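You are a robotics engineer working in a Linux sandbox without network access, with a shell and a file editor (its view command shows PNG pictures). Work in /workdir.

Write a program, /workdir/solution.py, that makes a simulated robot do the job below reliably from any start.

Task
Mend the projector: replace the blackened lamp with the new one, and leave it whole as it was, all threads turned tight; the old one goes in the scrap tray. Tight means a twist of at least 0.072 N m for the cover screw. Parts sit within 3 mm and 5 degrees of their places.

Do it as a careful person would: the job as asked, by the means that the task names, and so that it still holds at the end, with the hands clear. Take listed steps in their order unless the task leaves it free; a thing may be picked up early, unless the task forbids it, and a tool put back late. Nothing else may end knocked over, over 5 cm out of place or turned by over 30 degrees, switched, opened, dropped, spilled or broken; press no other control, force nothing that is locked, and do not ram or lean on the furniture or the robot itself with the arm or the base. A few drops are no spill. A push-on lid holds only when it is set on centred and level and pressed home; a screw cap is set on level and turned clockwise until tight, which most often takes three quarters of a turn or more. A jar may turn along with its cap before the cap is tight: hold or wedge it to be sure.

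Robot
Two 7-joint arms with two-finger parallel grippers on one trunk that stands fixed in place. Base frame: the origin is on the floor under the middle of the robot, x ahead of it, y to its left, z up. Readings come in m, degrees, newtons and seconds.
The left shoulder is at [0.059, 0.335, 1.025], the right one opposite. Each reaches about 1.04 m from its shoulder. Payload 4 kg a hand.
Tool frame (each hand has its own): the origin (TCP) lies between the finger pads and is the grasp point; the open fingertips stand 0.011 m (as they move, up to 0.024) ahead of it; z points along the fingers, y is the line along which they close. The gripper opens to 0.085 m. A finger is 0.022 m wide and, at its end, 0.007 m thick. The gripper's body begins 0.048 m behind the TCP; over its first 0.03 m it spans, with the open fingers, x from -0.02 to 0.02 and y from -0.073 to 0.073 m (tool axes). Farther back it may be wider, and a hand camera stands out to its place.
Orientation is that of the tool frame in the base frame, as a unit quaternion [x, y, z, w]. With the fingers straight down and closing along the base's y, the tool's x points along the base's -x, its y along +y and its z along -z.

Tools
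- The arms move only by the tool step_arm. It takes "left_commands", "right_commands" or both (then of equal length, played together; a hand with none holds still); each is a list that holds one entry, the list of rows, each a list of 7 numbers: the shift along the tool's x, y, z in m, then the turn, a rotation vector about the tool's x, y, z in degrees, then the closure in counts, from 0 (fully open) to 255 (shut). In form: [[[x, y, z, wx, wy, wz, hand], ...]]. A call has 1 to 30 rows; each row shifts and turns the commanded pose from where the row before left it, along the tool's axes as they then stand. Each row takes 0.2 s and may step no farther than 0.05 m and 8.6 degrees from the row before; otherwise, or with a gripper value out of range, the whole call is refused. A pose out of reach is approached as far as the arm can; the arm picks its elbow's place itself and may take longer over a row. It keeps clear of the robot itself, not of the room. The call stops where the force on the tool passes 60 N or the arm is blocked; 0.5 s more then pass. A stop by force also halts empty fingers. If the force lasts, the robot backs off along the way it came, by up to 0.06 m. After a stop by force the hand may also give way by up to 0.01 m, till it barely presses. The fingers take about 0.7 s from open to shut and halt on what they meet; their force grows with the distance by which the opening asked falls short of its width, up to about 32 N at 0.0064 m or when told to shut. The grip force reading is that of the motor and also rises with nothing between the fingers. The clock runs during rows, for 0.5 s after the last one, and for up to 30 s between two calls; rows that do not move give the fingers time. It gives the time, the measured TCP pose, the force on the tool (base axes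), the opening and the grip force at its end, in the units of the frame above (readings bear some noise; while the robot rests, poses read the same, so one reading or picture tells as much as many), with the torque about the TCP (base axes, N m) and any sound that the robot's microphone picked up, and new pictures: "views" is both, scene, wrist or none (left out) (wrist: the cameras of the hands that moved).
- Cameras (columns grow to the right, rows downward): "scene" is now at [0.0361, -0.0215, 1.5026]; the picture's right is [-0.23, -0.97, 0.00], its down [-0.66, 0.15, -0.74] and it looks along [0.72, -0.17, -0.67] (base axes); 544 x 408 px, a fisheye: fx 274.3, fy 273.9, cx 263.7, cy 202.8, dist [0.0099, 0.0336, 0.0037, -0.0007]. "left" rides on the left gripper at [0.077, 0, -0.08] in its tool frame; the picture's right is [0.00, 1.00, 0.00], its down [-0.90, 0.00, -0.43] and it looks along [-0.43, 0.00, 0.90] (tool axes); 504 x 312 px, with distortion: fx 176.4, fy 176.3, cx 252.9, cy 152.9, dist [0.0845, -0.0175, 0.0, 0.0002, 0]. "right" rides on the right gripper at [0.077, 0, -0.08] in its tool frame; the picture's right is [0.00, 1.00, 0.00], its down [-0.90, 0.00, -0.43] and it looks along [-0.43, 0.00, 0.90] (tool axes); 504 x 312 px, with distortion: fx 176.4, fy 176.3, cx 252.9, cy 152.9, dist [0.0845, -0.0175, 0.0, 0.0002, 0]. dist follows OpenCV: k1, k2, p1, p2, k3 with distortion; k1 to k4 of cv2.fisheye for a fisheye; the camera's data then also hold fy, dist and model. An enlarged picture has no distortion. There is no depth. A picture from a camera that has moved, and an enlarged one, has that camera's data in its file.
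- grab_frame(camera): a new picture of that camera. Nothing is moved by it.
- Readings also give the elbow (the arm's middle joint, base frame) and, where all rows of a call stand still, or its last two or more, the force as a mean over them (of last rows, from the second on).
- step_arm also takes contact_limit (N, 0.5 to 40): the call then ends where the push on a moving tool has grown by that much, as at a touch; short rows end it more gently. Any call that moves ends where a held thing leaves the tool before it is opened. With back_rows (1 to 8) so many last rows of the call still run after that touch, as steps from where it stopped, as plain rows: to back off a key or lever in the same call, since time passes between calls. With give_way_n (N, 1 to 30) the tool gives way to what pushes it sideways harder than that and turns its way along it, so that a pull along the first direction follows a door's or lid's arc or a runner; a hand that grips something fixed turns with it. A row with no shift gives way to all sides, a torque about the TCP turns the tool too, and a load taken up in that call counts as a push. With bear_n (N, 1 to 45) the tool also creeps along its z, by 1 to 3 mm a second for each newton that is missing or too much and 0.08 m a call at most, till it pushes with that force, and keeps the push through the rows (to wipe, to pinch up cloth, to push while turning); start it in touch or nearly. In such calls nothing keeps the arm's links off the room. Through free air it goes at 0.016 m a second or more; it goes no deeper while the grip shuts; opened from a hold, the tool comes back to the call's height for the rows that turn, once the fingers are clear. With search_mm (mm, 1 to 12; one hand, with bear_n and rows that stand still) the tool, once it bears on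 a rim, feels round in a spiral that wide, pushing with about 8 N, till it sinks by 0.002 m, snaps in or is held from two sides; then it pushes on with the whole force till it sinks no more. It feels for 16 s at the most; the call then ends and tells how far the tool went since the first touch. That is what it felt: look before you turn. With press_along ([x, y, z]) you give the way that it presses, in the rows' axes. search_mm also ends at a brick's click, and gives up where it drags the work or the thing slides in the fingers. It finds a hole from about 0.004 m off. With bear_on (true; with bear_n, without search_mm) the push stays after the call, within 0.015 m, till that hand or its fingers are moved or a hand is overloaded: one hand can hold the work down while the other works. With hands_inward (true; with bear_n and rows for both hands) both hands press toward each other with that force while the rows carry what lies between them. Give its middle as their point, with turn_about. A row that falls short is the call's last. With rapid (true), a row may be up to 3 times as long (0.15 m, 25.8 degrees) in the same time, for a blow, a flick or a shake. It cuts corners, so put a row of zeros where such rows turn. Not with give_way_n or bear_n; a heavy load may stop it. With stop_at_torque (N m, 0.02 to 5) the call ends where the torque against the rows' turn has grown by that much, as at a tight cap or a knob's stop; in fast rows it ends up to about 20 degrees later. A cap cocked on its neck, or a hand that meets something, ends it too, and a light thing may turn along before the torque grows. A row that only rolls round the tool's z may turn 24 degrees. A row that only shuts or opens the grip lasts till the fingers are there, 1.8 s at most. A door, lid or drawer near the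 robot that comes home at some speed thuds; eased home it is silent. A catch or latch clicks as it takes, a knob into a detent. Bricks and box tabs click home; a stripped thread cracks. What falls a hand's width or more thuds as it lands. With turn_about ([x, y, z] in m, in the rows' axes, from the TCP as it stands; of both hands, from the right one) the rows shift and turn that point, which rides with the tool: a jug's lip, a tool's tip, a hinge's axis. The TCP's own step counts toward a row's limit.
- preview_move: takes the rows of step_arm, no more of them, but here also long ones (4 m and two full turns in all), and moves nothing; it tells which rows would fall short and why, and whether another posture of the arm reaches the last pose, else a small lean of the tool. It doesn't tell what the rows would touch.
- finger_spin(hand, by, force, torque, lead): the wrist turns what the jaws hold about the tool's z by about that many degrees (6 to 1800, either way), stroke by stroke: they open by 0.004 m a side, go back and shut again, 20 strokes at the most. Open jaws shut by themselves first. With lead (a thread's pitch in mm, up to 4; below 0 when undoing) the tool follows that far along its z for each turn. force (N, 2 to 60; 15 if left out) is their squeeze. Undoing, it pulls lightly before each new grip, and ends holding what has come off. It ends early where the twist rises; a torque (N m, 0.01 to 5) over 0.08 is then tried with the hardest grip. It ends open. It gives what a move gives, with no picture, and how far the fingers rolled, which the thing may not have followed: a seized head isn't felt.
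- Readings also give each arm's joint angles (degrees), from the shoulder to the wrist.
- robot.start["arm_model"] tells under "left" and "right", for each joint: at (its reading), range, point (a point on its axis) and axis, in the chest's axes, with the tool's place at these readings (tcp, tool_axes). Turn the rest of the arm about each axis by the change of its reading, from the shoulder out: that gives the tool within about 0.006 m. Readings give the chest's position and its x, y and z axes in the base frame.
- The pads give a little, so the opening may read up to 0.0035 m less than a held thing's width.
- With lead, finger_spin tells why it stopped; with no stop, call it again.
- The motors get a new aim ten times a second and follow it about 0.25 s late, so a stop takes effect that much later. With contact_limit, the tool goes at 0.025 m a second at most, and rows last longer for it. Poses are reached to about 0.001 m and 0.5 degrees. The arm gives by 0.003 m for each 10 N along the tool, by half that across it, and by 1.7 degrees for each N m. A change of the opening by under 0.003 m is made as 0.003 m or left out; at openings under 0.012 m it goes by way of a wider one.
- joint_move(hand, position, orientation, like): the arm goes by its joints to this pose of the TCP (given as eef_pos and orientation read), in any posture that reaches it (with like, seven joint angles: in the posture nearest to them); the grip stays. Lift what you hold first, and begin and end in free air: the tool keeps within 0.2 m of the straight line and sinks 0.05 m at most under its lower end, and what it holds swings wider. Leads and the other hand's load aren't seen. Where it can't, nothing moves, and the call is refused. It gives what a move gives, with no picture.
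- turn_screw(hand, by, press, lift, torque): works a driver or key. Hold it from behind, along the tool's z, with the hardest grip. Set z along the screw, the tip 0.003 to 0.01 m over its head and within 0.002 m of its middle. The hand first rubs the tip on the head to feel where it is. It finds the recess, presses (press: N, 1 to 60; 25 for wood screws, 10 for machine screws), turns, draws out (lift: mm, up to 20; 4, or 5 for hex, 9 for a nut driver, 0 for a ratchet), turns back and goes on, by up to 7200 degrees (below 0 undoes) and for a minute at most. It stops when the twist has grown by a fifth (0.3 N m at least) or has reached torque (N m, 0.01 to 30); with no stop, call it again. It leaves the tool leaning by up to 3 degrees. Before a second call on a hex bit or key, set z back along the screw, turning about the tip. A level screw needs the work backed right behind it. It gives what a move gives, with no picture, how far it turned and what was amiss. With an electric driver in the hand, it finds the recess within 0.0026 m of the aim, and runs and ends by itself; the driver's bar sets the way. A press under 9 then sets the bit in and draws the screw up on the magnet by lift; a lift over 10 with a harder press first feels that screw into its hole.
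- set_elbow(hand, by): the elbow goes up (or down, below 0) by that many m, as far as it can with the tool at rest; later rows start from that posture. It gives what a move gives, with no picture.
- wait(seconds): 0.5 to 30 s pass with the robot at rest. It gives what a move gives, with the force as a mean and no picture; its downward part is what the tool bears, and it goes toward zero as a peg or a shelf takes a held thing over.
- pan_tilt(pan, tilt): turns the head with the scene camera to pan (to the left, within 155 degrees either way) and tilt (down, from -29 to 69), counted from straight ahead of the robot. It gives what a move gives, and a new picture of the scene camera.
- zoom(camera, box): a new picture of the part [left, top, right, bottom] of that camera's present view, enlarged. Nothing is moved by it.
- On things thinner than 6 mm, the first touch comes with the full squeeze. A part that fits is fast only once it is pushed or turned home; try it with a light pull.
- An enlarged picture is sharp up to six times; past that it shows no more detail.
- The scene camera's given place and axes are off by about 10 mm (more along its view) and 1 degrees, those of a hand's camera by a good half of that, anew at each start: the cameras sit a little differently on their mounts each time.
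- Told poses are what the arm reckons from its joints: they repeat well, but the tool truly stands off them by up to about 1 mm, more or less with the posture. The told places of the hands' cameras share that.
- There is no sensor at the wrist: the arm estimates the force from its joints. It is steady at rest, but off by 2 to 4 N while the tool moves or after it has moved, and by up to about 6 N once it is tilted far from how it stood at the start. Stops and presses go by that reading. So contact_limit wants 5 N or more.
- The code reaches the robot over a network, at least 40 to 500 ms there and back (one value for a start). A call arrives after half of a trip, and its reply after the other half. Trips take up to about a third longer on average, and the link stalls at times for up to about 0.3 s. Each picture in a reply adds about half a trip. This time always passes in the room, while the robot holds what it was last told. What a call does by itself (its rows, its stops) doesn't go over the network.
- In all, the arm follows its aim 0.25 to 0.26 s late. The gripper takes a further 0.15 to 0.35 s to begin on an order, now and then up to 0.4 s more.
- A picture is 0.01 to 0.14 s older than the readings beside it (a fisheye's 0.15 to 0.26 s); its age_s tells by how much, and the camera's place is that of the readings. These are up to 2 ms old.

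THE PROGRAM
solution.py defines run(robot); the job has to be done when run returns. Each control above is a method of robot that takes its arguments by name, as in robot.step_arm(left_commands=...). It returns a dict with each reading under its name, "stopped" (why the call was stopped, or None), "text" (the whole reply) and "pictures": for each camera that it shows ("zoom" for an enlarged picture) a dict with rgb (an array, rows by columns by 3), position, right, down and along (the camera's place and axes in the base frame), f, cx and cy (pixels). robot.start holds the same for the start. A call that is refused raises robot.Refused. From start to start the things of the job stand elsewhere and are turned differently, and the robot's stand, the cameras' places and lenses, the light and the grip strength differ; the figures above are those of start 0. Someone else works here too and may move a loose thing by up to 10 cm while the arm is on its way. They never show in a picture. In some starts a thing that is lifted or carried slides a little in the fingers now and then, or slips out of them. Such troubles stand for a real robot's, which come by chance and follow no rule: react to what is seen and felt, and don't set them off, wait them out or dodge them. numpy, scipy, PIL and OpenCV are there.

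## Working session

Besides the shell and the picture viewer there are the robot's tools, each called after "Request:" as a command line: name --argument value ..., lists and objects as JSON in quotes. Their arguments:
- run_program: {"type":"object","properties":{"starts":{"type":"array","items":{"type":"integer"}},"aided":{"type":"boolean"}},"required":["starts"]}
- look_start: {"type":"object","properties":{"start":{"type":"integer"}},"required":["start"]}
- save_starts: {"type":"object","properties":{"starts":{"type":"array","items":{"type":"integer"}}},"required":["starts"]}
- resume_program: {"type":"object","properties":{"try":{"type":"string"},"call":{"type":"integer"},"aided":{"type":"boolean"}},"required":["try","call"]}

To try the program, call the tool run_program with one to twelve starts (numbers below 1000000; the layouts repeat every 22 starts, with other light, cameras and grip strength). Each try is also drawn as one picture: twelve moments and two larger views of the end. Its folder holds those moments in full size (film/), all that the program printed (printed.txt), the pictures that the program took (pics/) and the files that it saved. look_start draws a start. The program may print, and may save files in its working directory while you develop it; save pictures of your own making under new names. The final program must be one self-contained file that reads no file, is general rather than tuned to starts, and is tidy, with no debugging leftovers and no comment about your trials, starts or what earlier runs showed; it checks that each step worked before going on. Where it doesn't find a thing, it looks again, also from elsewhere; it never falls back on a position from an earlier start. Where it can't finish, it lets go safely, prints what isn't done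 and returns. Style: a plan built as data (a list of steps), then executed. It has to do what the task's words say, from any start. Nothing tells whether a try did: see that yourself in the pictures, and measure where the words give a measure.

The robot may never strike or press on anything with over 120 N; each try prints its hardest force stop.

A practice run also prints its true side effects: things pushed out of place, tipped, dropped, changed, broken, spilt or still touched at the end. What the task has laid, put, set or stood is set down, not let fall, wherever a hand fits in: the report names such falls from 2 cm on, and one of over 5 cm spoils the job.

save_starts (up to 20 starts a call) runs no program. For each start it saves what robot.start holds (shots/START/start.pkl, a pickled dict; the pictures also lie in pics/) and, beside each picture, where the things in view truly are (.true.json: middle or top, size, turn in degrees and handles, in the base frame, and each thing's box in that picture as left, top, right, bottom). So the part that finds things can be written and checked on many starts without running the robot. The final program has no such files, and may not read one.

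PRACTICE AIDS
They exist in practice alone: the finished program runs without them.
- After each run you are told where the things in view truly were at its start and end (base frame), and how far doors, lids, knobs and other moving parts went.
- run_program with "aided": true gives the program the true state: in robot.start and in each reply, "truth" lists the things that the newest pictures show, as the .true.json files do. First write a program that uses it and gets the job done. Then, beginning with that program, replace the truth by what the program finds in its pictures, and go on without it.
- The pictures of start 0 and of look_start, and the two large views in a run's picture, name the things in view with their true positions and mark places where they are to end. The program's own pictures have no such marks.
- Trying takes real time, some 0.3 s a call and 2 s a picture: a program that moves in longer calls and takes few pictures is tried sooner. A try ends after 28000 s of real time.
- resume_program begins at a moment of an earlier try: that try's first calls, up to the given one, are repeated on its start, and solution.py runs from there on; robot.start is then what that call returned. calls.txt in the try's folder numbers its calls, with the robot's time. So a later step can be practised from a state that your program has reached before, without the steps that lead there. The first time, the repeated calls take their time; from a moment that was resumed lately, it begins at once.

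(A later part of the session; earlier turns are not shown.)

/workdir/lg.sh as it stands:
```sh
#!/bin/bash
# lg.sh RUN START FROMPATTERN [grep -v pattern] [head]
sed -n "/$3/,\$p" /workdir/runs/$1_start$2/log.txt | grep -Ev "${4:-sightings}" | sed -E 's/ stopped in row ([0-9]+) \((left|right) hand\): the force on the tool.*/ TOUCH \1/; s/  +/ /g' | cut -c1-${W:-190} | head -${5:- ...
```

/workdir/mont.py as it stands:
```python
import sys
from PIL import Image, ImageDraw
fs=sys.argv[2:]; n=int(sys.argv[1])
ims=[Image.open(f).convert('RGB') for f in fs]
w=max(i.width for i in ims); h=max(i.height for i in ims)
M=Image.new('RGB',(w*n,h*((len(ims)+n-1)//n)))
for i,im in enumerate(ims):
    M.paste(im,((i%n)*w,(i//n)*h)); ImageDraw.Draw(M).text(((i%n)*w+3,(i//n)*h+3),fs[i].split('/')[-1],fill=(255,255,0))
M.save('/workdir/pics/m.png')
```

View /workdir/runs/034_start0/film.png

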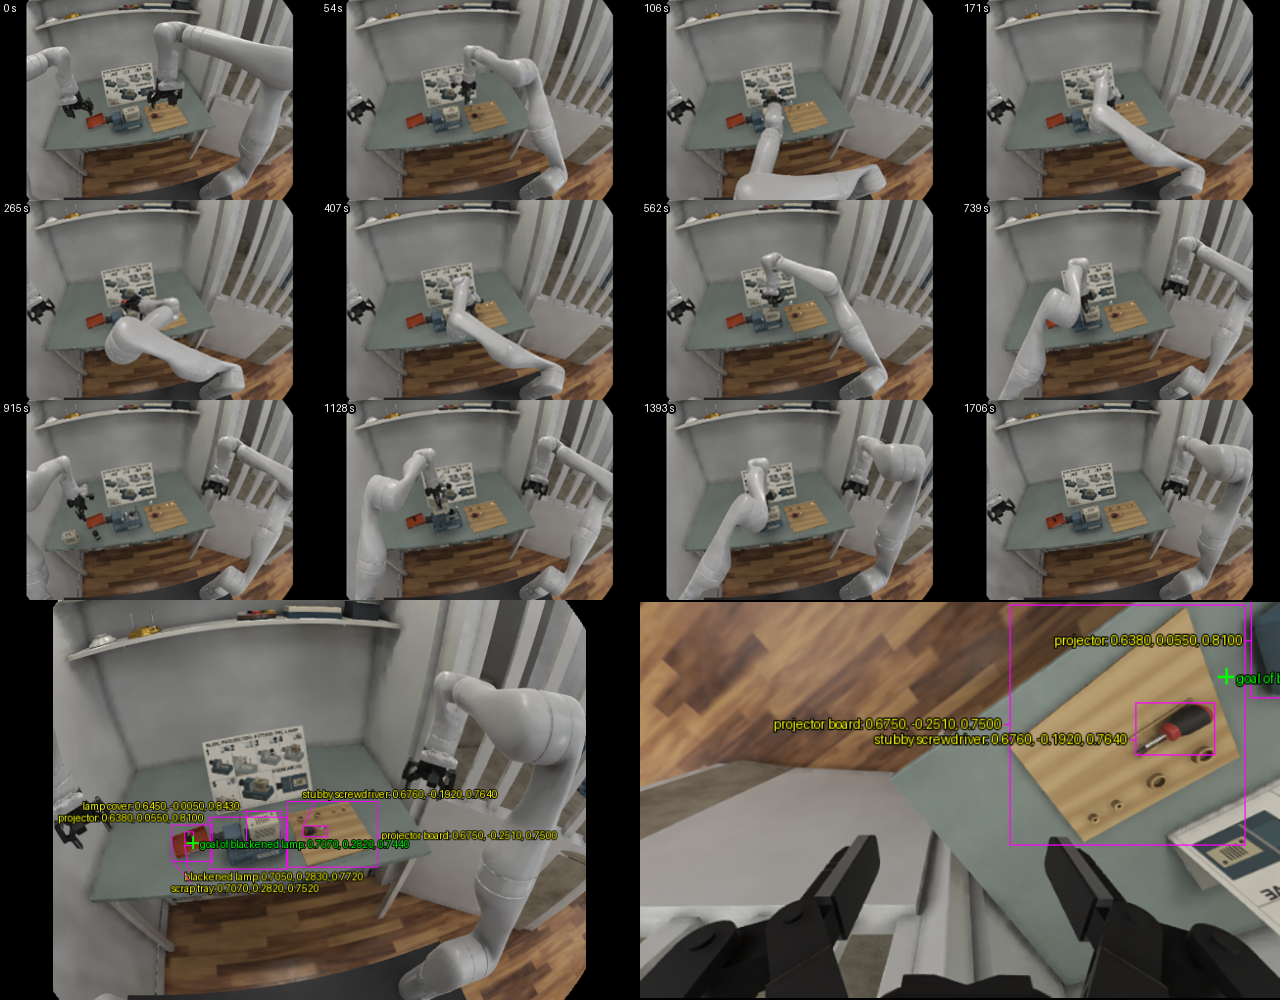

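```bash
cd /workdir && W=175 ./lg.sh 034 0 'STEP undo the second' 'sightings|examine (left|right) projector v[0-9]+ score 0.9|preview' 130
```

```text
 648 c380 STEP undo the second screw real 637
 666 c388 left 19 {'contact_limit': 6} [0.6368, 0.0122, 0.9082] F [0.3, -0.3, 2.0] w 0.0 g 22.0 j [28, 56, -1, 42, 1, 82, 0] TOUCH 17
 673 c392 left 19 {'contact_limit': 6} [0.6267, 0.03, 0.9121] F [-0.3, 1.2, 2.9] w 0.0 g 21.9 j [27, 52, -1, 49, 1, 79, 0] TOUCH 14
 780 c430 left 19 {'contact_limit': 6} [0.6269, 0.0301, 0.9151] F [0.4, 1.7, 1.6] w 0.0 g 22.2 j [41, 55, 38, 50, -30, 83, 15] TOUCH 10
 784 c433 spin 1 1 7 height 3.0 seated 3.9
 784 c433 STEP take the cover off real 769
 795 c439 spots v079 [[0.55, 0.45], [0.6, 0.48], [0.66, 0.5], [0.51, 0.49], [0.72, 0.51], [0.56, 0.52], [0.62, 0.54], [0.69, 0.56], [0.5, 0.55], [0.57, 0.39], [0.65, 0.44], [0
 795 c439 grasp cover cost 1.4 left [ 0.6461 -0.0035 0.8701] tilt 5 posture [ 0.679 57.662 73.953 -55.411]
 816 c452 seen cover v081 scores [0.98 0.98] ('vs grip', array([-0.1, -0.1, 0.4]), array([ 0.1, 0.2, -0. ]), 'err [0.2 0.3 0.5] yaw -82.5/-83.0 tilt 0.2/0')
 820 c454 taken cover w 0.054 g 32.4 j [36.4, 55.8, 31.2, 37.0, -29.9, 89.2, 64.2]
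 827 c458 seen cover v082 scores [0.76 0.69] ('vs grip', array([-0.1, -0.1, 0.4]), array([0.1, 0.2, 0. ]), 'err [0.8 0.4 1.1] yaw -82.6/-83.0 tilt 0.5/0')
 827 c458 grip cover origin moved [-0. -0.1 0. ] turn [ 0. -0. 0.] w 0.054 new err [0.7 0.3 1.5] yaw -82.6/-83.0 tilt 0.3/0 old err [0.7 0.3 1.5] yaw -82.6/-83.0 tilt 0.3/0
 843 c465 left 29 {'contact_limit': 6} [0.5526, 0.447, 0.8082] F [0.0, 1.4, 2.4] w 0.054 g 31.2 j [1, 45, 29, 93, -32, 52, 124] TOUCH 26
 850 c470 examine left cover v083 score 0.98 [0.553 0.4459 0.7457] d 0.25 err [ 1. -0.1 0.5] yaw -82.0/-82.0 tilt 0.0/0
 850 c470 STEP take the heat shield off real 828
 861 c476 spots v084 [[0.74, 0.51], [0.56, 0.26], [0.63, -0.32], [0.7, 0.56], [0.75, -0.44], [0.56, 0.32], [0.71, 0.45], [0.69, -0.31], [0.68, -0.44], [0.53, -0.44], [0.62, -0
 861 c476 grasp heat shield cost 1.6 left [ 0.6454 -0.0038 0.8745] tilt 5 posture [ 0.68 57.402 74.484 -55.441]
 881 c488 seen heat shield v086 scores [0.69 0.69] ('vs grip', array([ 0.6, -0. , -0.5]), array([ 0.1, -1.2, 0. ]), 'err [ 0.3 -1.6 2.2] yaw -81.8/-82.0 tilt 1.1/0')
 886 c490 taken heat shield w 0.0388 g 32.2 j [35.9, 55.7, 30.1, 35.8, -28.9, 89.9, 62.6]
 891 c494 seen heat shield v087 scores [0.68 0.68] ('vs grip', array([ 0.5, -0. , -0.4]), array([ 0.1, -1.3, 0.1]), 'err [ 0.3 -1.3 2.1] yaw -82.9/-83.0 tilt 1.1/0')
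 891 c494 grip heat shield origin moved [-0.1 0. 0.1] turn [-0. -0. 0.] w 0.0388 new err [ 0.2 -0.7 1.6] yaw -82.9/-83.0 tilt 0.2/0 old err [ 0.3 -0.8 1.7] yaw -82.9/-83.0 til
 907 c501 left 29 {'contact_limit': 6} [0.5572, 0.2566, 0.808] F [0.3, 1.8, 2.0] w 0.0388 g 31.5 j [23, 43, 28, 96, -33, 48, 105] TOUCH 25
 913 c506 examine left heat shield v088 score 0.82 [0.5578 0.2558 0.7412] d 0.25 err [ 0.8 -0.2 1.2] yaw -82.6/-83.0 tilt 0.0/0
 913 c506 STEP put the blackened lamp in the scrap tray real 877
 913 c506 grasp blackened lamp cost 1.7 left [ 0.645 -0.0044 0.8563] tilt 5 posture [ 0.665 56.349 67.745 -7.206]
 921 c510 examine left projector v089 score 0.63 [ 0.6459 -0.0048 0.8082] d 0.23 err [ 0.1 -0.8 1. ] yaw -82.4/-82.0 tilt 0.0/0
 933 c519 seen blackened lamp v090 scores [0.69 0.69] ('vs grip', array([-2. , 0.1, 1.2]), array([-0.2, -1.4, -0. ]), 'err [-0.8 -0.1 -0.7] yaw -82.3/-82.0 tilt 1.3/0')
 937 c521 taken blackened lamp w 0.0248 g 31.3 j [41.9, 55.6, 40.5, 43.5, -34.4, 84.4, 21.9]
 943 c525 examine left scrap tray v091 score 0.99 [0.7071 0.282 0.7399] d 0.23 err [0.1 0. 0.4] yaw -71.9/-72.0 tilt 0.0/0
 943 c526 seen blackened lamp v092 scores [0.77 0.77] ('vs grip', array([-1.3, 0. , 1.1]), array([ 0.1, -0.3, -0. ]), 'err [-0.6 0.1 -0. ] yaw -71.8/-72.0 tilt 0.3/0')
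 943 c526 grip blackened lamp origin moved [ 1.2 -0.2 -0.2] turn [0.2 1.1 0. ] w 0.0248 new err [ 1.1 -0.6 1.4] yaw -71.8/-72.0 tilt 1.1/0 old err [ 0.5 -0.4 1.1] yaw -71.8/-7
 958 c533 left 29 {'contact_limit': 6} [0.7058, 0.2826, 0.7926] F [0.1, 1.5, 0.2] w 0.0248 g 31.6 j [20, 61, 40, 63, -40, 65, 46] TOUCH 22
 965 c538 examine left blackened lamp v093 score 0.44 [0.7223 0.271 0.755 ] d 0.21 err [ -7. 3. -17.] yaw 148.4/-72.0 tilt 90.0/0
 965 c540 examine left blackened lamp v095 score 0.43 [0.7223 0.271 0.755 ] d 0.21 err [ -7. 2.9 -17. ] yaw 148.5/-72.0 tilt 90.0/0
 965 c541 examine left blackened lamp v096 score 0.35 [0.4943 0.3185 0.754 ] d 0.35 no truth
 965 c542 examine left blackened lamp v097 score 0.52 [0.5814 0.2306 0.7553] d 0.28 no truth
 974 c546 examine left blackened lamp v098 score 0.35 [0.5341 0.2835 0.7547] d 0.28 no truth
 980 c550 examine left blackened lamp v099 score 0.63 [0.7443 0.2879 0.755 ] d 0.29 err [ 13.9 -7.9 -17. ] yaw -153.3/-72.0 tilt 90.0/0
 980 c550 STEP fit the new lamp real 930
 980 c550 grasp new lamp cost 3.7 right [ 0.7851 -0.1633 0.7942] tilt 10 posture [ 0.696 67.837 64.385 1.947]
 980 c550 grasp new lamp cost 3.7 right [ 0.7851 -0.1633 0.7942] tilt 10 posture [ 0.696 67.837 64.385 1.947]
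 993 c555 examine right new lamp v100 score 0.94 [ 0.7865 -0.1624 0.7459] d 0.23 err [-1.5 0.6 -1.6] yaw 0.0/168.0 tilt 0.0/0
 1005 c564 seen new lamp v101 scores [0.79 0.79] ('vs grip', array([ 0.4, -0. , -1.1]), array([-0.1, -0.1, 0. ]), 'err [-1.3 0.7 -0.4] yaw -0.0/168.0 tilt 0.1/0')
 1009 c566 taken new lamp w 0.0248 g 32.0 j [3.9, 67.3, -41.1, 31.8, 39.0, 77.7, -9.5]
 1015 c570 examine right projector v102 score 0.85 [ 0.645 -0.0037 0.8059] d 0.24 err [-1.2 0.2 -1.3] yaw -82.1/-82.0 tilt 0.0/0
 1015 c571 seen new lamp v103 scores [0.61 0.62] ('vs grip', array([ 0.5, -0. , -1.3]), array([ 0.1, -0.2, 0. ]), 'err [-0.6 0.9 -1.1] yaw -67.7/100.0 tilt 0.3/0')
 1015 c571 grip new lamp origin moved [ 0.1 -0.1 -0.1] turn [ 0.2 -0. 0. ] w 0.0248 new err [-0.7 1. -2.3] yaw -67.7/100.0 tilt 0.2/0 old err [-0.7 1.1 -2.4] yaw -67.7/100.0 t
 1030 c578 right 29 {'contact_limit': 6} [0.6443, -0.0019, 0.8526] F [-0.1, 3.2, 1.8] w 0.0248 g 31.7 j [24, 62, -30, 45, 37, 79, -99] TOUCH 24
 1030 c578 touched [ 0.4 0.3 -0.7] right [ 0.6439 -0.0022 0.8533] tilt 10 posture [ 0.681 59.732 75.099 -88.583]
 1032 c579 right 4 {'bear_n': 10} [0.6445, -0.0016, 0.8526] F [-2.9, 1.9, 9.3] w 0.0248 g 32.1 j [24, 62, -30, 45, 37, 79, -100] 
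 1032 c579 home [ 0.6 0.6 -0.7]
 1040 c584 examine right projector v104 score 0.88 [ 0.6452 -0.0038 0.8061] d 0.23 err [-0.6 0.2 -1.1] yaw -82.5/-82.0 tilt 0.0/0
 1040 c584 STEP put the heat shield back real 975
 1040 c584 grasp heat shield cost 1.7 left [0.5577 0.2567 0.8076] tilt 5 posture [ 0.506 41.37 43.429 -81.745]
 1052 c589 examine left heat shield v105 score 0.82 [0.5579 0.2557 0.7409] d 0.25 err [ 0.9 -0.3 0.9] yaw -82.6/-83.0 tilt 0.0/0
 1064 c598 seen heat shield v106 scores [0.57 0.57] ('vs grip', array([ 0.7, -0. , -1.3]), array([ 0.2, -1.2, 0. ]), 'err [ 0.2 -0.9 2.2] yaw -82.5/-83.0 tilt 1.2/0')
 1068 c600 taken heat shield w 0.0388 g 32.0 j [21.0, 35.1, 25.3, 90.5, -22.6, 58.5, 94.8]
 1073 c604 examine left projector v107 score 0.85 [ 0.6463 -0.0044 0.8079] d 0.24 err [-0.1 -0.5 0.7] yaw -81.9/-82.0 tilt 0.0/0
 1073 c605 seen heat shield v108 scores [0.37 0.36] ('vs grip', array([-0.2, 0. , -1.2]), array([ 0.1, -3.5, -0. ]), 'err [-0.3 -0.6 1.9] yaw -82.4/-83.0 tilt 3.5/0')
 1073 c605 grip heat shield origin moved [-2.3 0.1 -0.1] turn [-0.1 -2.3 -0. ] w 0.0388 new err [-0.5 -0. 0.6] yaw -82.4/-83.0 tilt 2.3/0 old err [-0.3 -0.9 0.7] yaw -82.4/-83
 1088 c612 left 29 {'contact_limit': 6} [0.646, -0.003, 0.8756] F [1.2, 0.8, 2.6] w 0.0388 g 31.8 j [35, 56, 23, 50, -26, 74, 67] TOUCH 23
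 1088 c612 touched [-0.2 -0.5 0.1] left [ 0.6462 -0.0025 0.8755] tilt 7 posture [ 0.674 56.324 72.217 -56.573]
 1090 c613 left 4 {'bear_n': 10} [0.6462, -0.0033, 0.8754] F [-1.6, 0.5, 9.8] w 0.0388 g 32.0 j [35, 56, 23, 50, -26, 74, 67] 
 1090 c613 home [ 0. -0.8 -0.1]
 1097 c618 examine left projector v109 score 0.83 [ 0.6463 -0.0052 0.8076] d 0.25 err [ 0.6 -1.2 0.4] yaw -82.6/-82.0 tilt 0.0/0
 1097 c618 STEP put the cover back real 1021
 1097 c618 grasp cover cost 1.5 left [0.5529 0.4466 0.8078] tilt 5 posture [ 0.517 42.457 46.657 -102.486]
 1104 c622 examine left cover v110 score 0.98 [0.553 0.4457 0.7456] d 0.24 err [ 1. -0.3 0.4] yaw -82.0/-82.0 tilt 0.0/0
 1117 c631 seen cover v111 scores [0.98 0.98] ('vs grip', array([-0.3, -0.1, 0. ]), array([ 0.1, -0. , 0. ]), 'err [ 0.7 -0.1 0.3] yaw -82.1/-82.0 tilt 0.1/0')
 1121 c633 taken cover w 0.054 g 31.2 j [-0.6, 36.7, 26.0, 87.3, -22.8, 62.2, 115.5]
 1128 c638 seen cover v113 scores [0.75 0.7 ] ('vs grip', array([-0.2, -0.1, -0. ]), array([ 0.1, -0. , 0. ]), 'err [ 0. 0.3 -0. ] yaw -82.5/-82.0 tilt 0.2/0')
 1128 c638 grip cover origin moved [ 0.1 0.1 -0. ] turn [-0. 0. -0.] w 0.054 new err [-0.1 0. 0. ] yaw -82.5/-82.0 tilt 0.2/0 old err [-0. 0.1 0. ] yaw -82.5/-82.0 tilt 0.2/0
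 1142 c644 left 29 {'contact_limit': 6} [0.6465, -0.0045, 0.871] F [-0.8, 1.5, 1.3] w 0.054 g 31.9 j [35, 58, 22, 47, -24, 76, 65] TOUCH 20
 1142 c644 touched [ 0.1 -0.5 1.6] left [ 0.6464 -0.004 0.8694] tilt 5 posture [ 0.679 57.607 73.561 -55.954]
 1144 c645 left 4 {'bear_n': 10} [0.6463, -0.0042, 0.8706] F [-1.7, 2.0, 8.0] w 0.054 g 31.8 j [35, 58, 22, 48, -24, 75, 65] 
 1144 c645 home [-0.1 -0.2 1.2]
 1151 c650 STEP run the first screw in real 1076
 1171 c658 right 19 {'contact_limit': 6} [0.6551, -0.0198, 0.907] F [-1.1, 2.4, -0.3] w 0.0 g 26.1 j [16, 64, -47, 36, 41, 90, -16] TOUCH 19
 1298 c704 right 19 {'contact_limit': 6} [0.6647, -0.0386, 0.9108] F [0.1, 2.8, 1.8] w 0.0 g 22.1 j [38, 61, 45, 38, -38, 90, 14] TOUCH 15
 1303 c707 spin 0 -1 8 height -0.3 seated 4.1
 1307 c712 slots 0 v117 score 0.87 bearing 76.0 off [0.3 1.2] true [76.0] [(-104.0, 0, 0.887, [0.9, 0.9])]
 1321 c719 right 19 {'contact_limit': 6} [0.6536, -0.0208, 0.9071] F [0.4, 3.2, 1.7] w 0.0 g 21.9 j [40, 61, 44, 39, -38, 90, 12] TOUCH 19
 1355 c737 right 19 {'contact_limit': 6} [0.6642, -0.0389, 0.9112] F [-1.3, 5.1, 2.2] w 0.0 g 22.1 j [38, 61, 46, 38, -39, 90, 15] TOUCH 15
 1359 c740 spin 0 -1 1 height 0.0 seated 4.1
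 1364 c745 slots 0 v120 score 0.85 bearing 75.7 off [0.4 1.2] true [75.0] [(-105.0, 0, 0.887, [0.8, 0.8])]
 1364 c745 STEP run the second screw in real 1295
 1383 c753 left 19 {'contact_limit': 6} [0.6356, 0.0109, 0.9081] F [0.5, 0.4, 1.4] w 0.0 g 22.4 j [39, 57, 33, 44, -28, 84, 11] TOUCH 19
 1502 c796 left 19 {'contact_limit': 6} [0.6253, 0.0288, 0.9121] F [-0.2, 1.0, 3.5] w 0.0 g 21.7 j [13, 59, -47, 48, 39, 85, -17] TOUCH 13
 1506 c799 spin 1 -1 8 height 0.1 seated 3.9
 1510 c804 slots 1 v123 score 0.86 bearing 16.7 off [ 0.5 -0.2] true [17.0] [(17.0, 0, 0.887, [0.7, -0.3])]
 1524 c811 left 19 {'contact_limit': 6} [0.6363, 0.011, 0.9083] F [-0.3, 1.8, 2.3] w 0.0 g 22.1 j [16, 62, -45, 41, 39, 87, -16] TOUCH 19
 1541 c822 left 10 {} [0.6251, 0.0287, 0.912] F [0.3, 0.9, 2.0] w 0.0 g 22.0 j [32, 52, 11, 50, -8, 79, -73] stopped in row 3 (left hand): the held thing left the tool; the co
 1545 c824 left 10 {} [0.6252, 0.0286, 0.9116] F [-0.4, 1.0, -0.2] w 0.0188 g 0.0 j [52, 74, 99, 51, -83, 107, -175] left hand out of reach, approached as far as the arm can: 
 1557 c829 left 19 {'contact_limit': 6} [0.6252, 0.0291, 0.9122] F [-1.0, 0.2, 1.5] w 0.0 g 21.9 j [26, 52, -6, 49, 5, 79, -2] TOUCH 15
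 1561 c832 spin 1 -1 1 height 0.0 seated 3.9
 1565 c837 slots 1 v126 score 0.86 bearing 16.5 off [ 0.5 -0.1] true [17.0] [(17.0, 0, 0.887, [0.9, -0.2])]
 1565 c837 STEP tighten the cover screws real 1522
 1570 c842 slots 0 v128 score 0.83 bearing 76.7 off [0.3 1. ] true [76.0] [(-104.0, 0, 0.887, [0.4, 1.1])]
 1576 c847 slots 1 v130 score 0.85 bearing 16.1 off [ 0.5 -0.1] true [17.0] [(17.0, 0, 0.887, [1.0, -0.2])]
 1576 c847 grasp screwdriver cost 0.0 right [ 0.6702 -0.1612 0.7776] tilt 15 posture [ 0.652 61.958 66.734 -110.612]
 1590 c852 examine right screwdriver v131 score 0.78 [ 0.6826 -0.2371 0.7554] d 0.21 err [-0.9 1.3 -0.4] yaw 99.2/-80.0 tilt 83.5/0
 1600 c858 seen screwdriver v132 scores [0.75 0.75] ('vs grip', array([-0.2, -0.2, -0.3]), array([-0. , 0.4, 0. ]), 'err [-1. 1.6 -0.1] yaw 99.2/-80.0 tilt 84.0/0')
 1604 c860 taken screwdriver w 0.0356 g 31.7 j [45.3, 69.1, 73.2, 54.1, -48.8, 85.7, -76.1]
 1612 c867 seen screwdriver v134 scores [0.87 0.88] ('vs grip', array([-0.4, -0.2, 0.1]), array([-0. , 0.4, 0.1]), 'err [-0.6 1.4 -0.4] yaw 71.9/-102.0 tilt 0.7/83')
 1612 c867 grip screwdriver origin moved [-0.2 0. 0.3] turn [-0. 0.1 0.1] w 0.0356 new err [-0.7 1.6 -0.7] yaw 71.8/-102.0 tilt 0.3/83 old err [-0.9 1.2 -0.8] yaw 71.9/-102.0 
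 1622 c873 right 11 {'contact_limit': 5} [0.6599, -0.0513, 0.9646] F [-0.5, -0.1, -0.9] w 0.0356 g 31.2 j [23, 51, 38, 94, -105, 86, -48] TOUCH 11
 1628 c874 right 25 {'bear_n': 6} [0.6507, -0.0415, 0.9642] F [2.1, -2.4, 6.8] w 0.0356 g 31.6 j [65, 44, 47, 122, -176, 43, -35] 
 1640 c884 seen screwdriver v136 scores [0.86 0.86] ('vs grip', array([-0.2, -0.3, -0.2]), array([ 0. , -0.7, -0. ]), 'err [-0.2 0.6 0.1] yaw 100.7/-71.0 tilt 0.5/84')
 1640 c884 grip screwdriver origin moved [-0.4 -0.2 0.9] turn [ 0.1 -1.1 -0.1] w 0.0356 new err [-0.5 0.7 -0.2] yaw 100.7/-71.0 tilt 0.8/84 old err [-0.5 0.6 -0.1] yaw 100.8/-
 1649 c890 right 11 {'contact_limit': 5} [0.6275, 0.0161, 0.9643] F [-0.7, 1.3, -2.5] w 0.0356 g 31.7 j [19, 60, 29, 64, -88, 97, -56] TOUCH 9
 1655 c891 right 25 {'bear_n': 6} [0.6168, 0.0207, 0.964] F [0.7, -2.3, 2.8] w 0.0356 g 31.0 j [42, 39, 30, 119, -140, 56, -33] 
 1666 c898 seen screwdriver v137 scores [0.87 0.87] ('vs grip', array([ 0.1, -0. , -1.1]), array([-0.1, 0.9, 0.2]), 'err [-0.5 2. 0.1] yaw 98.9/-80.0 tilt 84.4/1')
 1666 c898 grip screwdriver origin moved [ 0.4 0.3 -1.2] turn [-0.1 0.6 0.1] w 0.0356 new err [-0.7 1.7 -0.2] yaw 98.9/-80.0 tilt 84.0/1 old err [-0.5 1.7 -1. ] yaw 99.1/-80.0
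 1681 c905 right 29 {'contact_limit': 6} [0.6706, -0.1611, 0.778] F [-0.5, 3.3, 1.2] w 0.0356 g 31.2 j [43, 70, 55, 58, -37, 72, -83] TOUCH 22
 1688 c910 examine right screwdriver v138 score 0.75 [ 0.6828 -0.2371 0.7556] d 0.21 err [-0.7 1.4 -0.2] yaw 99.1/-80.0 tilt 83.5/0
 1694 c915 slots 0 v140 score 0.86 bearing 33.2 off [0.4 1.1] true [32.0] [(-148.0, 0, 0.887, [1.0, 0.4])]
 1699 c920 slots 1 v142 score 0.87 bearing 60.8 off [ 0.4 -0.1] true [61.0] [(-29.0, 0, 0.887, [1.9, -0.1])]
 1699 c920 STEP take the hands clear real 1660
 1706 c922 The projector is mended.
 1706 c922 END real 1663
```

```bash
cd /workdir; W=170 ./lg.sh 034 0 'STEP break' 'sightings|examine|seen|grasp|taken' 44; echo; W=170 ./lg.sh 034 13 'STEP break' 'sightings|examine|seen|grasp|taken' 30
```

```text
 49 c46 STEP break the cover screws loose real 49
 54 c51 slots 0 v030 score 0.85 bearing 8.1 off [0. 0.4] true [8.0] [(-82.0, 0, 0.887, [0.6, -0.4])]
 60 c56 slots 1 v032 score 0.87 bearing 8.1 off [ 0.3 -0.6] true [8.0] [(-82.0, 0, 0.887, [0.5, -0.4])]
 93 c76 preview every row is in reach
 97 c78 grip screwdriver origin moved [-0.9 -0.6 1.8] turn [ 0.1 -0.4 -0.1] w 0.036 new err [ 2.7 -1.9 0.9] yaw -5.3/161.0 tilt 1.0/84 old err [ 1. -1.3 0.7] yaw -5.3/161
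 106 c84 right 11 {'contact_limit': 5} [0.6495, -0.0361, 0.9673] F [0.4, -0.2, 0.6] w 0.036 g 31.7 j [89, 64, 75, 109, -156, 8, -90] TOUCH 6
 111 c85 right 25 {'bear_n': 6} [0.6554, -0.0488, 0.9668] F [-1.7, 0.0, 6.6] w 0.036 g 32.2 j [51, 62, 73, 114, -134, 93, -62] 
 122 c93 preview every row is in reach
 126 c95 grip screwdriver origin moved [ 0.4 0.1 -0.7] turn [0. 0.4 0.1] w 0.036 new err [ 2.2 -0.8 1.5] yaw -5.3/160.0 tilt 0.1/83 old err [ 2.6 -0.9 1.5] yaw -5.2/160.0
 134 c101 right 11 {'contact_limit': 5} [0.6109, 0.0324, 0.9674] F [0.0, -1.1, 0.3] w 0.036 g 31.4 j [95, 64, 72, 103, -155, -5, -94] TOUCH 8
 140 c102 right 25 {'bear_n': 6} [0.6139, 0.0217, 0.9629] F [-1.7, 1.7, 5.7] w 0.036 g 32.0 j [64, 64, 76, 119, -140, 88, -66] 
 152 c109 grip screwdriver origin moved [ 0.8 0.5 -1.9] turn [-0.1 0.6 0.2] w 0.036 new err [ 0.7 1.3 -0.8] yaw 95.6/-86.0 tilt 84.1/1 old err [ 1. 1.6 -2.4] yaw 95.8/-86
 167 c116 right 29 {'contact_limit': 6} [0.67, -0.1609, 0.7781] F [1.5, 1.1, 2.1] w 0.036 g 32.1 j [46, 79, 80, 56, -61, 84, -76] TOUCH 24
 179 c126 slots 0 v042 score 0.86 bearing 7.8 off [-0.2 0.4] true [8.0] [(-82.0, 0, 0.887, [0.6, -0.7])]
 185 c131 slots 1 v044 score 0.85 bearing 7.7 off [ 0. -0.6] true [8.0] [(-82.0, 0, 0.887, [0.5, -0.9])]
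 216 c151 preview every row is in reach
 220 c153 grip screwdriver origin moved [-0.5 -0.3 1. ] turn [0. 0.1 0. ] w 0.0356 new err [ 0.5 -1.1 0.3] yaw -5.3/158.0 tilt 0.1/83 old err [-0.7 -0.6 0.2] yaw -5.3/158
 228 c159 right 11 {'contact_limit': 5} [0.6514, -0.0356, 0.9681] F [-0.5, -1.6, 2.1] w 0.0356 g 32.5 j [88, 64, 74, 109, -157, 7, -89] TOUCH 7
 234 c160 right 25 {'bear_n': 6} [0.6555, -0.0457, 0.9636] F [-2.2, 2.2, 4.1] w 0.0351 g 32.1 j [51, 62, 72, 114, -134, 92, -62] 
 244 c168 preview every row is in reach
 249 c170 grip screwdriver origin moved [-0.5 0.1 0.9] turn [-0. -0.4 0.1] w 0.0351 new err [ 0.6 -1.2 1.1] yaw -5.8/156.0 tilt 0.3/84 old err [-0.1 -1.1 1.1] yaw -5.7/15
 256 c175 right 11 {'contact_limit': 5} [0.6112, 0.0325, 0.9679] F [-0.7, -0.8, 1.6] w 0.0351 g 32.4 j [95, 63, 71, 102, -158, -7, -91] TOUCH 7
 262 c176 right 25 {'bear_n': 6} [0.6161, 0.0201, 0.9676] F [-0.6, 1.3, 3.1] w 0.0351 g 31.8 j [64, 61, 74, 118, -138, 85, -64] 
 273 c183 grip screwdriver origin moved [ 0. 0.2 -0.2] turn [-0.1 -1.4 0.1] w 0.0351 new err [ 0.4 1.4 -0.3] yaw 97.4/-84.0 tilt 82.1/4 old err [ 0.5 1.6 -1.6] yaw 97.6/-
 288 c190 right 29 {'contact_limit': 6} [0.6684, -0.1597, 0.7785] F [1.4, 3.3, 1.4] w 0.0351 g 31.7 j [48, 80, 80, 57, -59, 83, -76] TOUCH 23
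 301 c200 slots 0 v054 score 0.87 bearing 7.7 off [-0.2 0.4] true [8.0] [(-82.0, 0, 0.887, [0.8, -0.5])]
 306 c205 slots 1 v056 score 0.86 bearing 7.7 off [ 0. -0.7] true [8.0] [(-82.0, 0, 0.887, [0.5, -0.8])]
 337 c225 preview every row is in reach
 341 c227 grip screwdriver origin moved [-0.6 -0.1 1.1] turn [0.3 0. 0.1] w 0.0351 new err [1. 0.3 1.3] yaw -5.3/167.0 tilt 0.0/83 old err [-0.3 0.5 1.2] yaw -5.1/167.0 t
 350 c233 right 11 {'contact_limit': 5} [0.6518, -0.0367, 0.9647] F [0.3, -1.2, 0.3] w 0.0351 g 32.2 j [88, 65, 75, 108, -151, 7, -96] TOUCH 10
 356 c234 right 25 {'bear_n': 6} [0.6562, -0.0484, 0.9632] F [1.4, -3.5, 3.1] w 0.0351 g 31.6 j [53, 65, 76, 114, -136, 94, -64] 
 366 c242 preview every row is in reach
 371 c244 grip screwdriver origin moved [ 0.3 -0.6 -0.9] turn [ 0.2 0.7 -0.4] w 0.0351 new err [ 1.2 -0.7 0.7] yaw -5.4/172.0 tilt 1.0/83 old err [ 1.6 -0.4 0.6] yaw -5.4
 376 c247 right 11 {'contact_limit': 5} [0.6112, 0.033, 0.9661] F [0.6, -1.1, 0.1] w 0.0351 g 31.7 j [96, 66, 73, 103, -163, -5, -88] TOUCH 7
 381 c248 right 25 {'bear_n': 6} [0.6171, 0.0204, 0.9659] F [-3.1, 1.0, 5.3] w 0.0351 g 31.6 j [63, 61, 73, 118, -139, 86, -63] 
 393 c255 grip screwdriver origin moved [ 0.1 -0.2 -0.2] turn [ 0. -0.7 -0.2] w 0.0349 new err [ 0. 0.9 -0.9] yaw 100.1/-81.0 tilt 82.9/5 old err [-0. 1.1 -1.7] yaw 99.9/
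 407 c261 right 29 {'contact_limit': 6} [0.6686, -0.1621, 0.778] F [-0.6, 3.1, 1.4] w 0.0349 g 32.1 j [48, 79, 80, 58, -60, 82, -73] TOUCH 23
 420 c271 slots 0 v066 score 0.86 bearing 50.6 off [-0.2 0.5] true [51.0] [(-39.0, 0, 0.888, [0.7, -1.0])]
 425 c276 slots 1 v068 score 0.87 bearing 7.9 off [-0. -0.6] true [8.0] [(-82.0, 0, 0.887, [0.4, -0.7])]
 455 c295 preview every row is in reach
 459 c297 grip screwdriver origin moved [-0.2 0. 0.5] turn [-0. 0.7 0.1] w 0.0356 new err [1.3 1.4 0.9] yaw -5.0/-174.0 tilt 0.3/84 old err [0.3 1.5 0.8] yaw -5.0/-174.0 
 468 c303 right 11 {'contact_limit': 5} [0.6116, 0.0323, 0.9642] F [-1.1, -0.1, 2.0] w 0.0356 g 31.3 j [96, 66, 73, 103, -161, -5, -90] TOUCH 9
 473 c304 right 25 {'bear_n': 6} [0.6157, 0.0195, 0.964] F [-2.1, 0.5, 4.2] w 0.0356 g 31.7 j [64, 62, 74, 119, -139, 86, -64] 
 486 c311 grip screwdriver origin moved [ 0.1 0.1 -0.2] turn [ 0. -0.9 0. ] w 0.0356 new err [-0.6 1.4 -0.2] yaw 98.2/-80.0 tilt 82.7/1 old err [-0.5 1.6 -1.2] yaw 98.3/-

 114 c73 STEP break the cover screws loose real 94
 121 c78 slots 0 v024 score 0.86 bearing 13.1 off [-0.3 0.4] true [13.0] [(-77.0, 0, 0.887, [-0.3, 0.1])]
 126 c83 slots 1 v026 score 0.88 bearing 12.7 off [ 0.1 -0.5] true [13.0] [(-77.0, 0, 0.887, [-0.5, -0.2])]
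 165 c105 preview every row is in reach
 169 c107 grip screwdriver origin moved [-0.5 -0.1 1. ] turn [ 0.1 -0.1 -0.1] w 0.0355 new err [ 1. -0.1 1.2] yaw 0.6/178.0 tilt 0.2/84 old err [-0. -0.1 1. ] yaw 0.7/178
 177 c112 right 11 {'contact_limit': 5} [0.7234, 0.0511, 0.9632] F [1.9, -1.5, -0.4] w 0.0355 g 28.3 j [82, 72, 72, 90, -166, 3, -84] TOUCH 8
 182 c113 right 25 {'bear_n': 6} [0.7295, 0.0402, 0.9637] F [2.2, -2.2, 5.5] w 0.0355 g 28.6 j [50, 70, 69, 94, -144, 86, -69] 
 193 c121 preview every row is in reach
 197 c123 grip screwdriver origin moved [ 0.3 -0.3 -0.9] turn [ 0.1 0.8 -0.2] w 0.0355 new err [ 1.4 -0.5 0.9] yaw -0.6/179.0 tilt 1.3/83 old err [ 1.6 -0.4 1. ] yaw -0.6
 212 c130 right 25 {'bear_n': 6} [0.6811, 0.1112, 0.9621] F [2.0, 0.5, 5.5] w 0.0355 g 29.2 j [64, 81, 85, 99, -157, 87, -84] 
 224 c137 grip screwdriver origin moved [ 0.3 -0. -0.7] turn [-0. -0.4 0. ] w 0.0355 new err [-0.6 0.8 1.2] yaw 90.1/-90.0 tilt 83.0/1 old err [-0.6 1. 0.1] yaw 90.1/-90.
 239 c144 right 29 {'contact_limit': 6} [0.6547, -0.0623, 0.7781] F [0.4, 1.1, 0.6] w 0.0355 g 29.1 j [49, 84, 90, 47, -76, 95, -91] TOUCH 24
 260 c156 slots 0 v036 score 0.88 bearing 58.8 off [-0.3 0.6] true [59.0] [(-31.0, 0, 0.888, [-0.1, 0.2])]
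 266 c161 slots 1 v038 score 0.89 bearing 13.0 off [ 0. -0.5] true [13.0] [(-77.0, 0, 0.887, [-0.6, -0.3])]
 304 c183 preview every row is in reach
 308 c185 grip screwdriver origin moved [-0.2 -0.1 0.4] turn [ 0. 0.4 -0.1] w 0.0355 new err [1.1 0.1 2. ] yaw -0.3/176.0 tilt 0.5/84 old err [0.3 0.2 2. ] yaw -0.3/176.0
 317 c191 right 11 {'contact_limit': 5} [0.6749, 0.1228, 0.9622] F [3.5, 0.3, 2.9] w 0.0355 g 28.7 j [88, 72, 70, 85, -151, -8, -101] TOUCH 10
 322 c192 right 25 {'bear_n': 6} [0.681, 0.1119, 0.9629] F [0.2, 1.3, 3.0] w 0.0355 g 28.7 j [64, 77, 81, 99, -153, 86, -80] 
 334 c199 grip screwdriver origin moved [ 0.1 -0.1 -0.2] turn [ 0. -0.7 -0.1] w 0.0355 new err [ 0.9 0.8 -0.1] yaw 89.2/-92.0 tilt 82.7/1 old err [ 0.8 0.9 -0.8] yaw 89.1
 349 c206 right 29 {'contact_limit': 6} [0.6554, -0.0632, 0.7781] F [1.4, -0.9, 2.0] w 0.0355 g 29.2 j [49, 83, 89, 46, -74, 95, -93] TOUCH 22
 370 c218 slots 1 v046 score 0.89 bearing 13.4 off [-0. -0.5] true [13.0] [(-77.0, 0, 0.887, [-0.7, -0.3])]
 408 c240 preview every row is in reach
 412 c242 grip screwdriver origin moved [-0.4 -0.1 0.7] turn [ 0.1 0.4 -0.1] w 0.0355 new err [ 1. -0.2 0.1] yaw 0.8/-176.0 tilt 0.4/84 old err [-0.1 -0.2 -0.1] yaw 0.8/-
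 421 c248 right 11 {'contact_limit': 5} [0.6761, 0.1228, 0.9609] F [3.8, 2.4, 2.1] w 0.0355 g 29.0 j [88, 72, 70, 85, -156, -8, -97] TOUCH 11
 427 c249 right 25 {'bear_n': 6} [0.682, 0.1116, 0.9612] F [1.9, 1.2, 4.4] w 0.0355 g 28.9 j [63, 76, 78, 98, -152, 85, -78] 
 439 c256 grip screwdriver origin moved [ 0.5 -0. -0.8] turn [-0. -0.5 0. ] w 0.0355 new err [-0.5 -0.1 0.5] yaw 87.7/-92.0 tilt 83.2/0 old err [-0.5 0.3 -0.8] yaw 87.7/-
 454 c263 right 29 {'contact_limit': 6} [0.6554, -0.0641, 0.7783] F [0.1, -1.2, -1.4] w 0.0355 g 28.3 j [49, 84, 90, 47, -75, 95, -93] TOUCH 25
 475 c275 slots 1 v054 score 0.89 bearing 13.3 off [ 0. -0.3] true [13.0] [(-77.0, 0, 0.887, [-0.7, -0.6])]
 515 c299 preview every row is in reach
 520 c301 grip screwdriver origin moved [-0.7 0. 1.4] turn [-0. -0.1 -0. ] w 0.0355 new err [1.1 0.1 1. ] yaw 0.7/-174.0 tilt 0.5/84 old err [-0.3 0.1 0.7] yaw 0.7/-174.0
```

```bash
cd /workdir && grep -E "seen screw|examine right screwd" runs/034_start0/log.txt | sed -E 's/  +/ /g; s/array//g' | cut -c1-190 | sed -n '3,14p'; grep -E "examine right proj" runs/034_start13/log.txt | sed -E 's/  +/ /g' | cut -c1-150 | head -12; sed -n 55,72p runs/034_start0/calls.txt | tr '\n' ';'
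```

```text
 29 c36 examine right screwdriver v022 score 0.31 [0.9333 0.1697 0.7567] d 0.71 err [218.1 338.9 0.8] yaw -153.7/-84.0 tilt 83.5/0
 44 c42 examine right screwdriver v027 score 0.77 [ 0.6756 -0.2371 0.7565] d 0.31 err [-2.1 -0.3 0.7] yaw 95.7/-84.0 tilt 83.5/0
 69 c60 examine right screwdriver v033 score 0.77 [ 0.6769 -0.2361 0.7551] d 0.21 err [-0.7 0.7 -0.7] yaw 95.7/-84.0 tilt 83.5/0
 82 c69 seen screwdriver v034 scores [0.64 0.64] ('vs grip', ([ 0.4, 0.9, -0.7]), ([-0.3, 0.2, 0.7]), 'err [-0.5 1.5 0.1] yaw 94.9/-86.0 tilt 83.7/0')
 97 c78 seen screwdriver v036 scores [0.64 0.62] ('vs grip', ([-0.5, 0.4, 0.7]), ([-0.2, -0.2, 0.6]), 'err [ 1.9 -0.9 0.9] yaw -5.3/161.0 tilt 0.7/84')
 126 c95 seen screwdriver v038 scores [0.69 0.7 ] ('vs grip', ([ 0.6, 0.9, -1.1]), ([-0.3, 0.6, 0.8]), 'err [1.4 0.1 1.4] yaw -5.3/160.0 tilt 0.8/83')
 152 c109 seen screwdriver v039 scores [0.73 0.73] ('vs grip', ([ 1. , 1.2, -2.2]), ([-0.4, 0.8, 1. ]), 'err [-0.2 1.1 -0. ] yaw 94.8/-86.0 tilt 84.3/1')
 174 c121 examine right screwdriver v040 score 0.64 [ 0.6749 -0.2372 0.7557] d 0.21 err [ 0. 0.8 -0.2] yaw 93.4/-86.0 tilt 83.5/0
 192 c135 examine right screwdriver v045 score 0.71 [ 0.6788 -0.2368 0.7565] d 0.21 err [0.6 0.9 0.7] yaw 97.6/-86.0 tilt 83.5/0
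 204 c144 seen screwdriver v046 scores [0.7 0.7] ('vs grip', ([-0. , 0.9, 0.2]), ([-0.5, 0. , 1.1]), 'err [-0.2 1.7 -0.4] yaw 96.5/-84.0 tilt 83.6/3')
 220 c153 seen screwdriver v048 scores [0.66 0.69] ('vs grip', ([-0.6, 0.6, 1.3]), ([-0.5, 0.1, 1.1]), 'err [ 0.8 -0.2 0.3] yaw -5.3/158.0 tilt 1.1/83')
 249 c170 seen screwdriver v050 scores [0.8 0.83] ('vs grip', ([-0.4, 0.9, 0.8]), ([-0.5, -0.4, 1.3]), 'err [ 0.9 -0.2 1.1] yaw -5.7/156.0 tilt 1.5/84')
 162 c103 examine right projector v029 score 0.97 [0.7141 0.0844 0.8078] d 0.26 err [-0.5 1.3 0.6] yaw -76.8/-77.0 tilt 0.0/0
 191 c119 examine right projector v031 score 0.86 [0.712 0.0911 0.8083] d 0.27 err [-2.5 8. 1.1] yaw -76.8/-77.0 tilt 0.0/0
 302 c181 examine right projector v041 score 0.85 [0.7124 0.0912 0.8084] d 0.27 err [-2.1 8.1 1.2] yaw -76.9/-77.0 tilt 0.0/0
 405 c238 examine right projector v049 score 0.85 [0.7123 0.091 0.8086] d 0.27 err [-2.2 7.9 1.4] yaw -76.9/-77.0 tilt 0.0/0
 511 c295 examine right projector v057 score 0.81 [0.7104 0.0986 0.8083] d 0.27 err [-3.8 15.6 1.1] yaw -77.1/-77.0 tilt 0.0/0
 513 c297 examine right projector v058 score 0.82 [0.7086 0.106 0.8085] d 0.27 err [-6. 22.9 1.3] yaw -76.7/-77.0 tilt 0.0/0
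55 60.0 s zoom;56 60.6 s zoom;57 62.1 s step_arm;58 67.4 s step_arm;59 69.2 s step_arm;60 69.4 s zoom;61 71.1 s step_arm;62 72.4 s step_arm;63 75.2 s step_arm;64 76.3 s step_arm;65 77.4 s step_arm;66 78.7 s step_arm;67 79.8 s step_arm;68 81.6 s step_arm;69 81.8 s zoom;70 84.5 s step_arm;71 85.9 s step_arm;72 87.6 s step_arm;
```

```bash
cd /workdir/runs/034_start0 && python3 ../../mont.py 3 v036*.jpg v087*.jpg v108*.jpg v088*.jpg v089*.jpg v092*.jpg v093*.jpg v102*.jpg v103*.jpg
```

```text
(no output)
```

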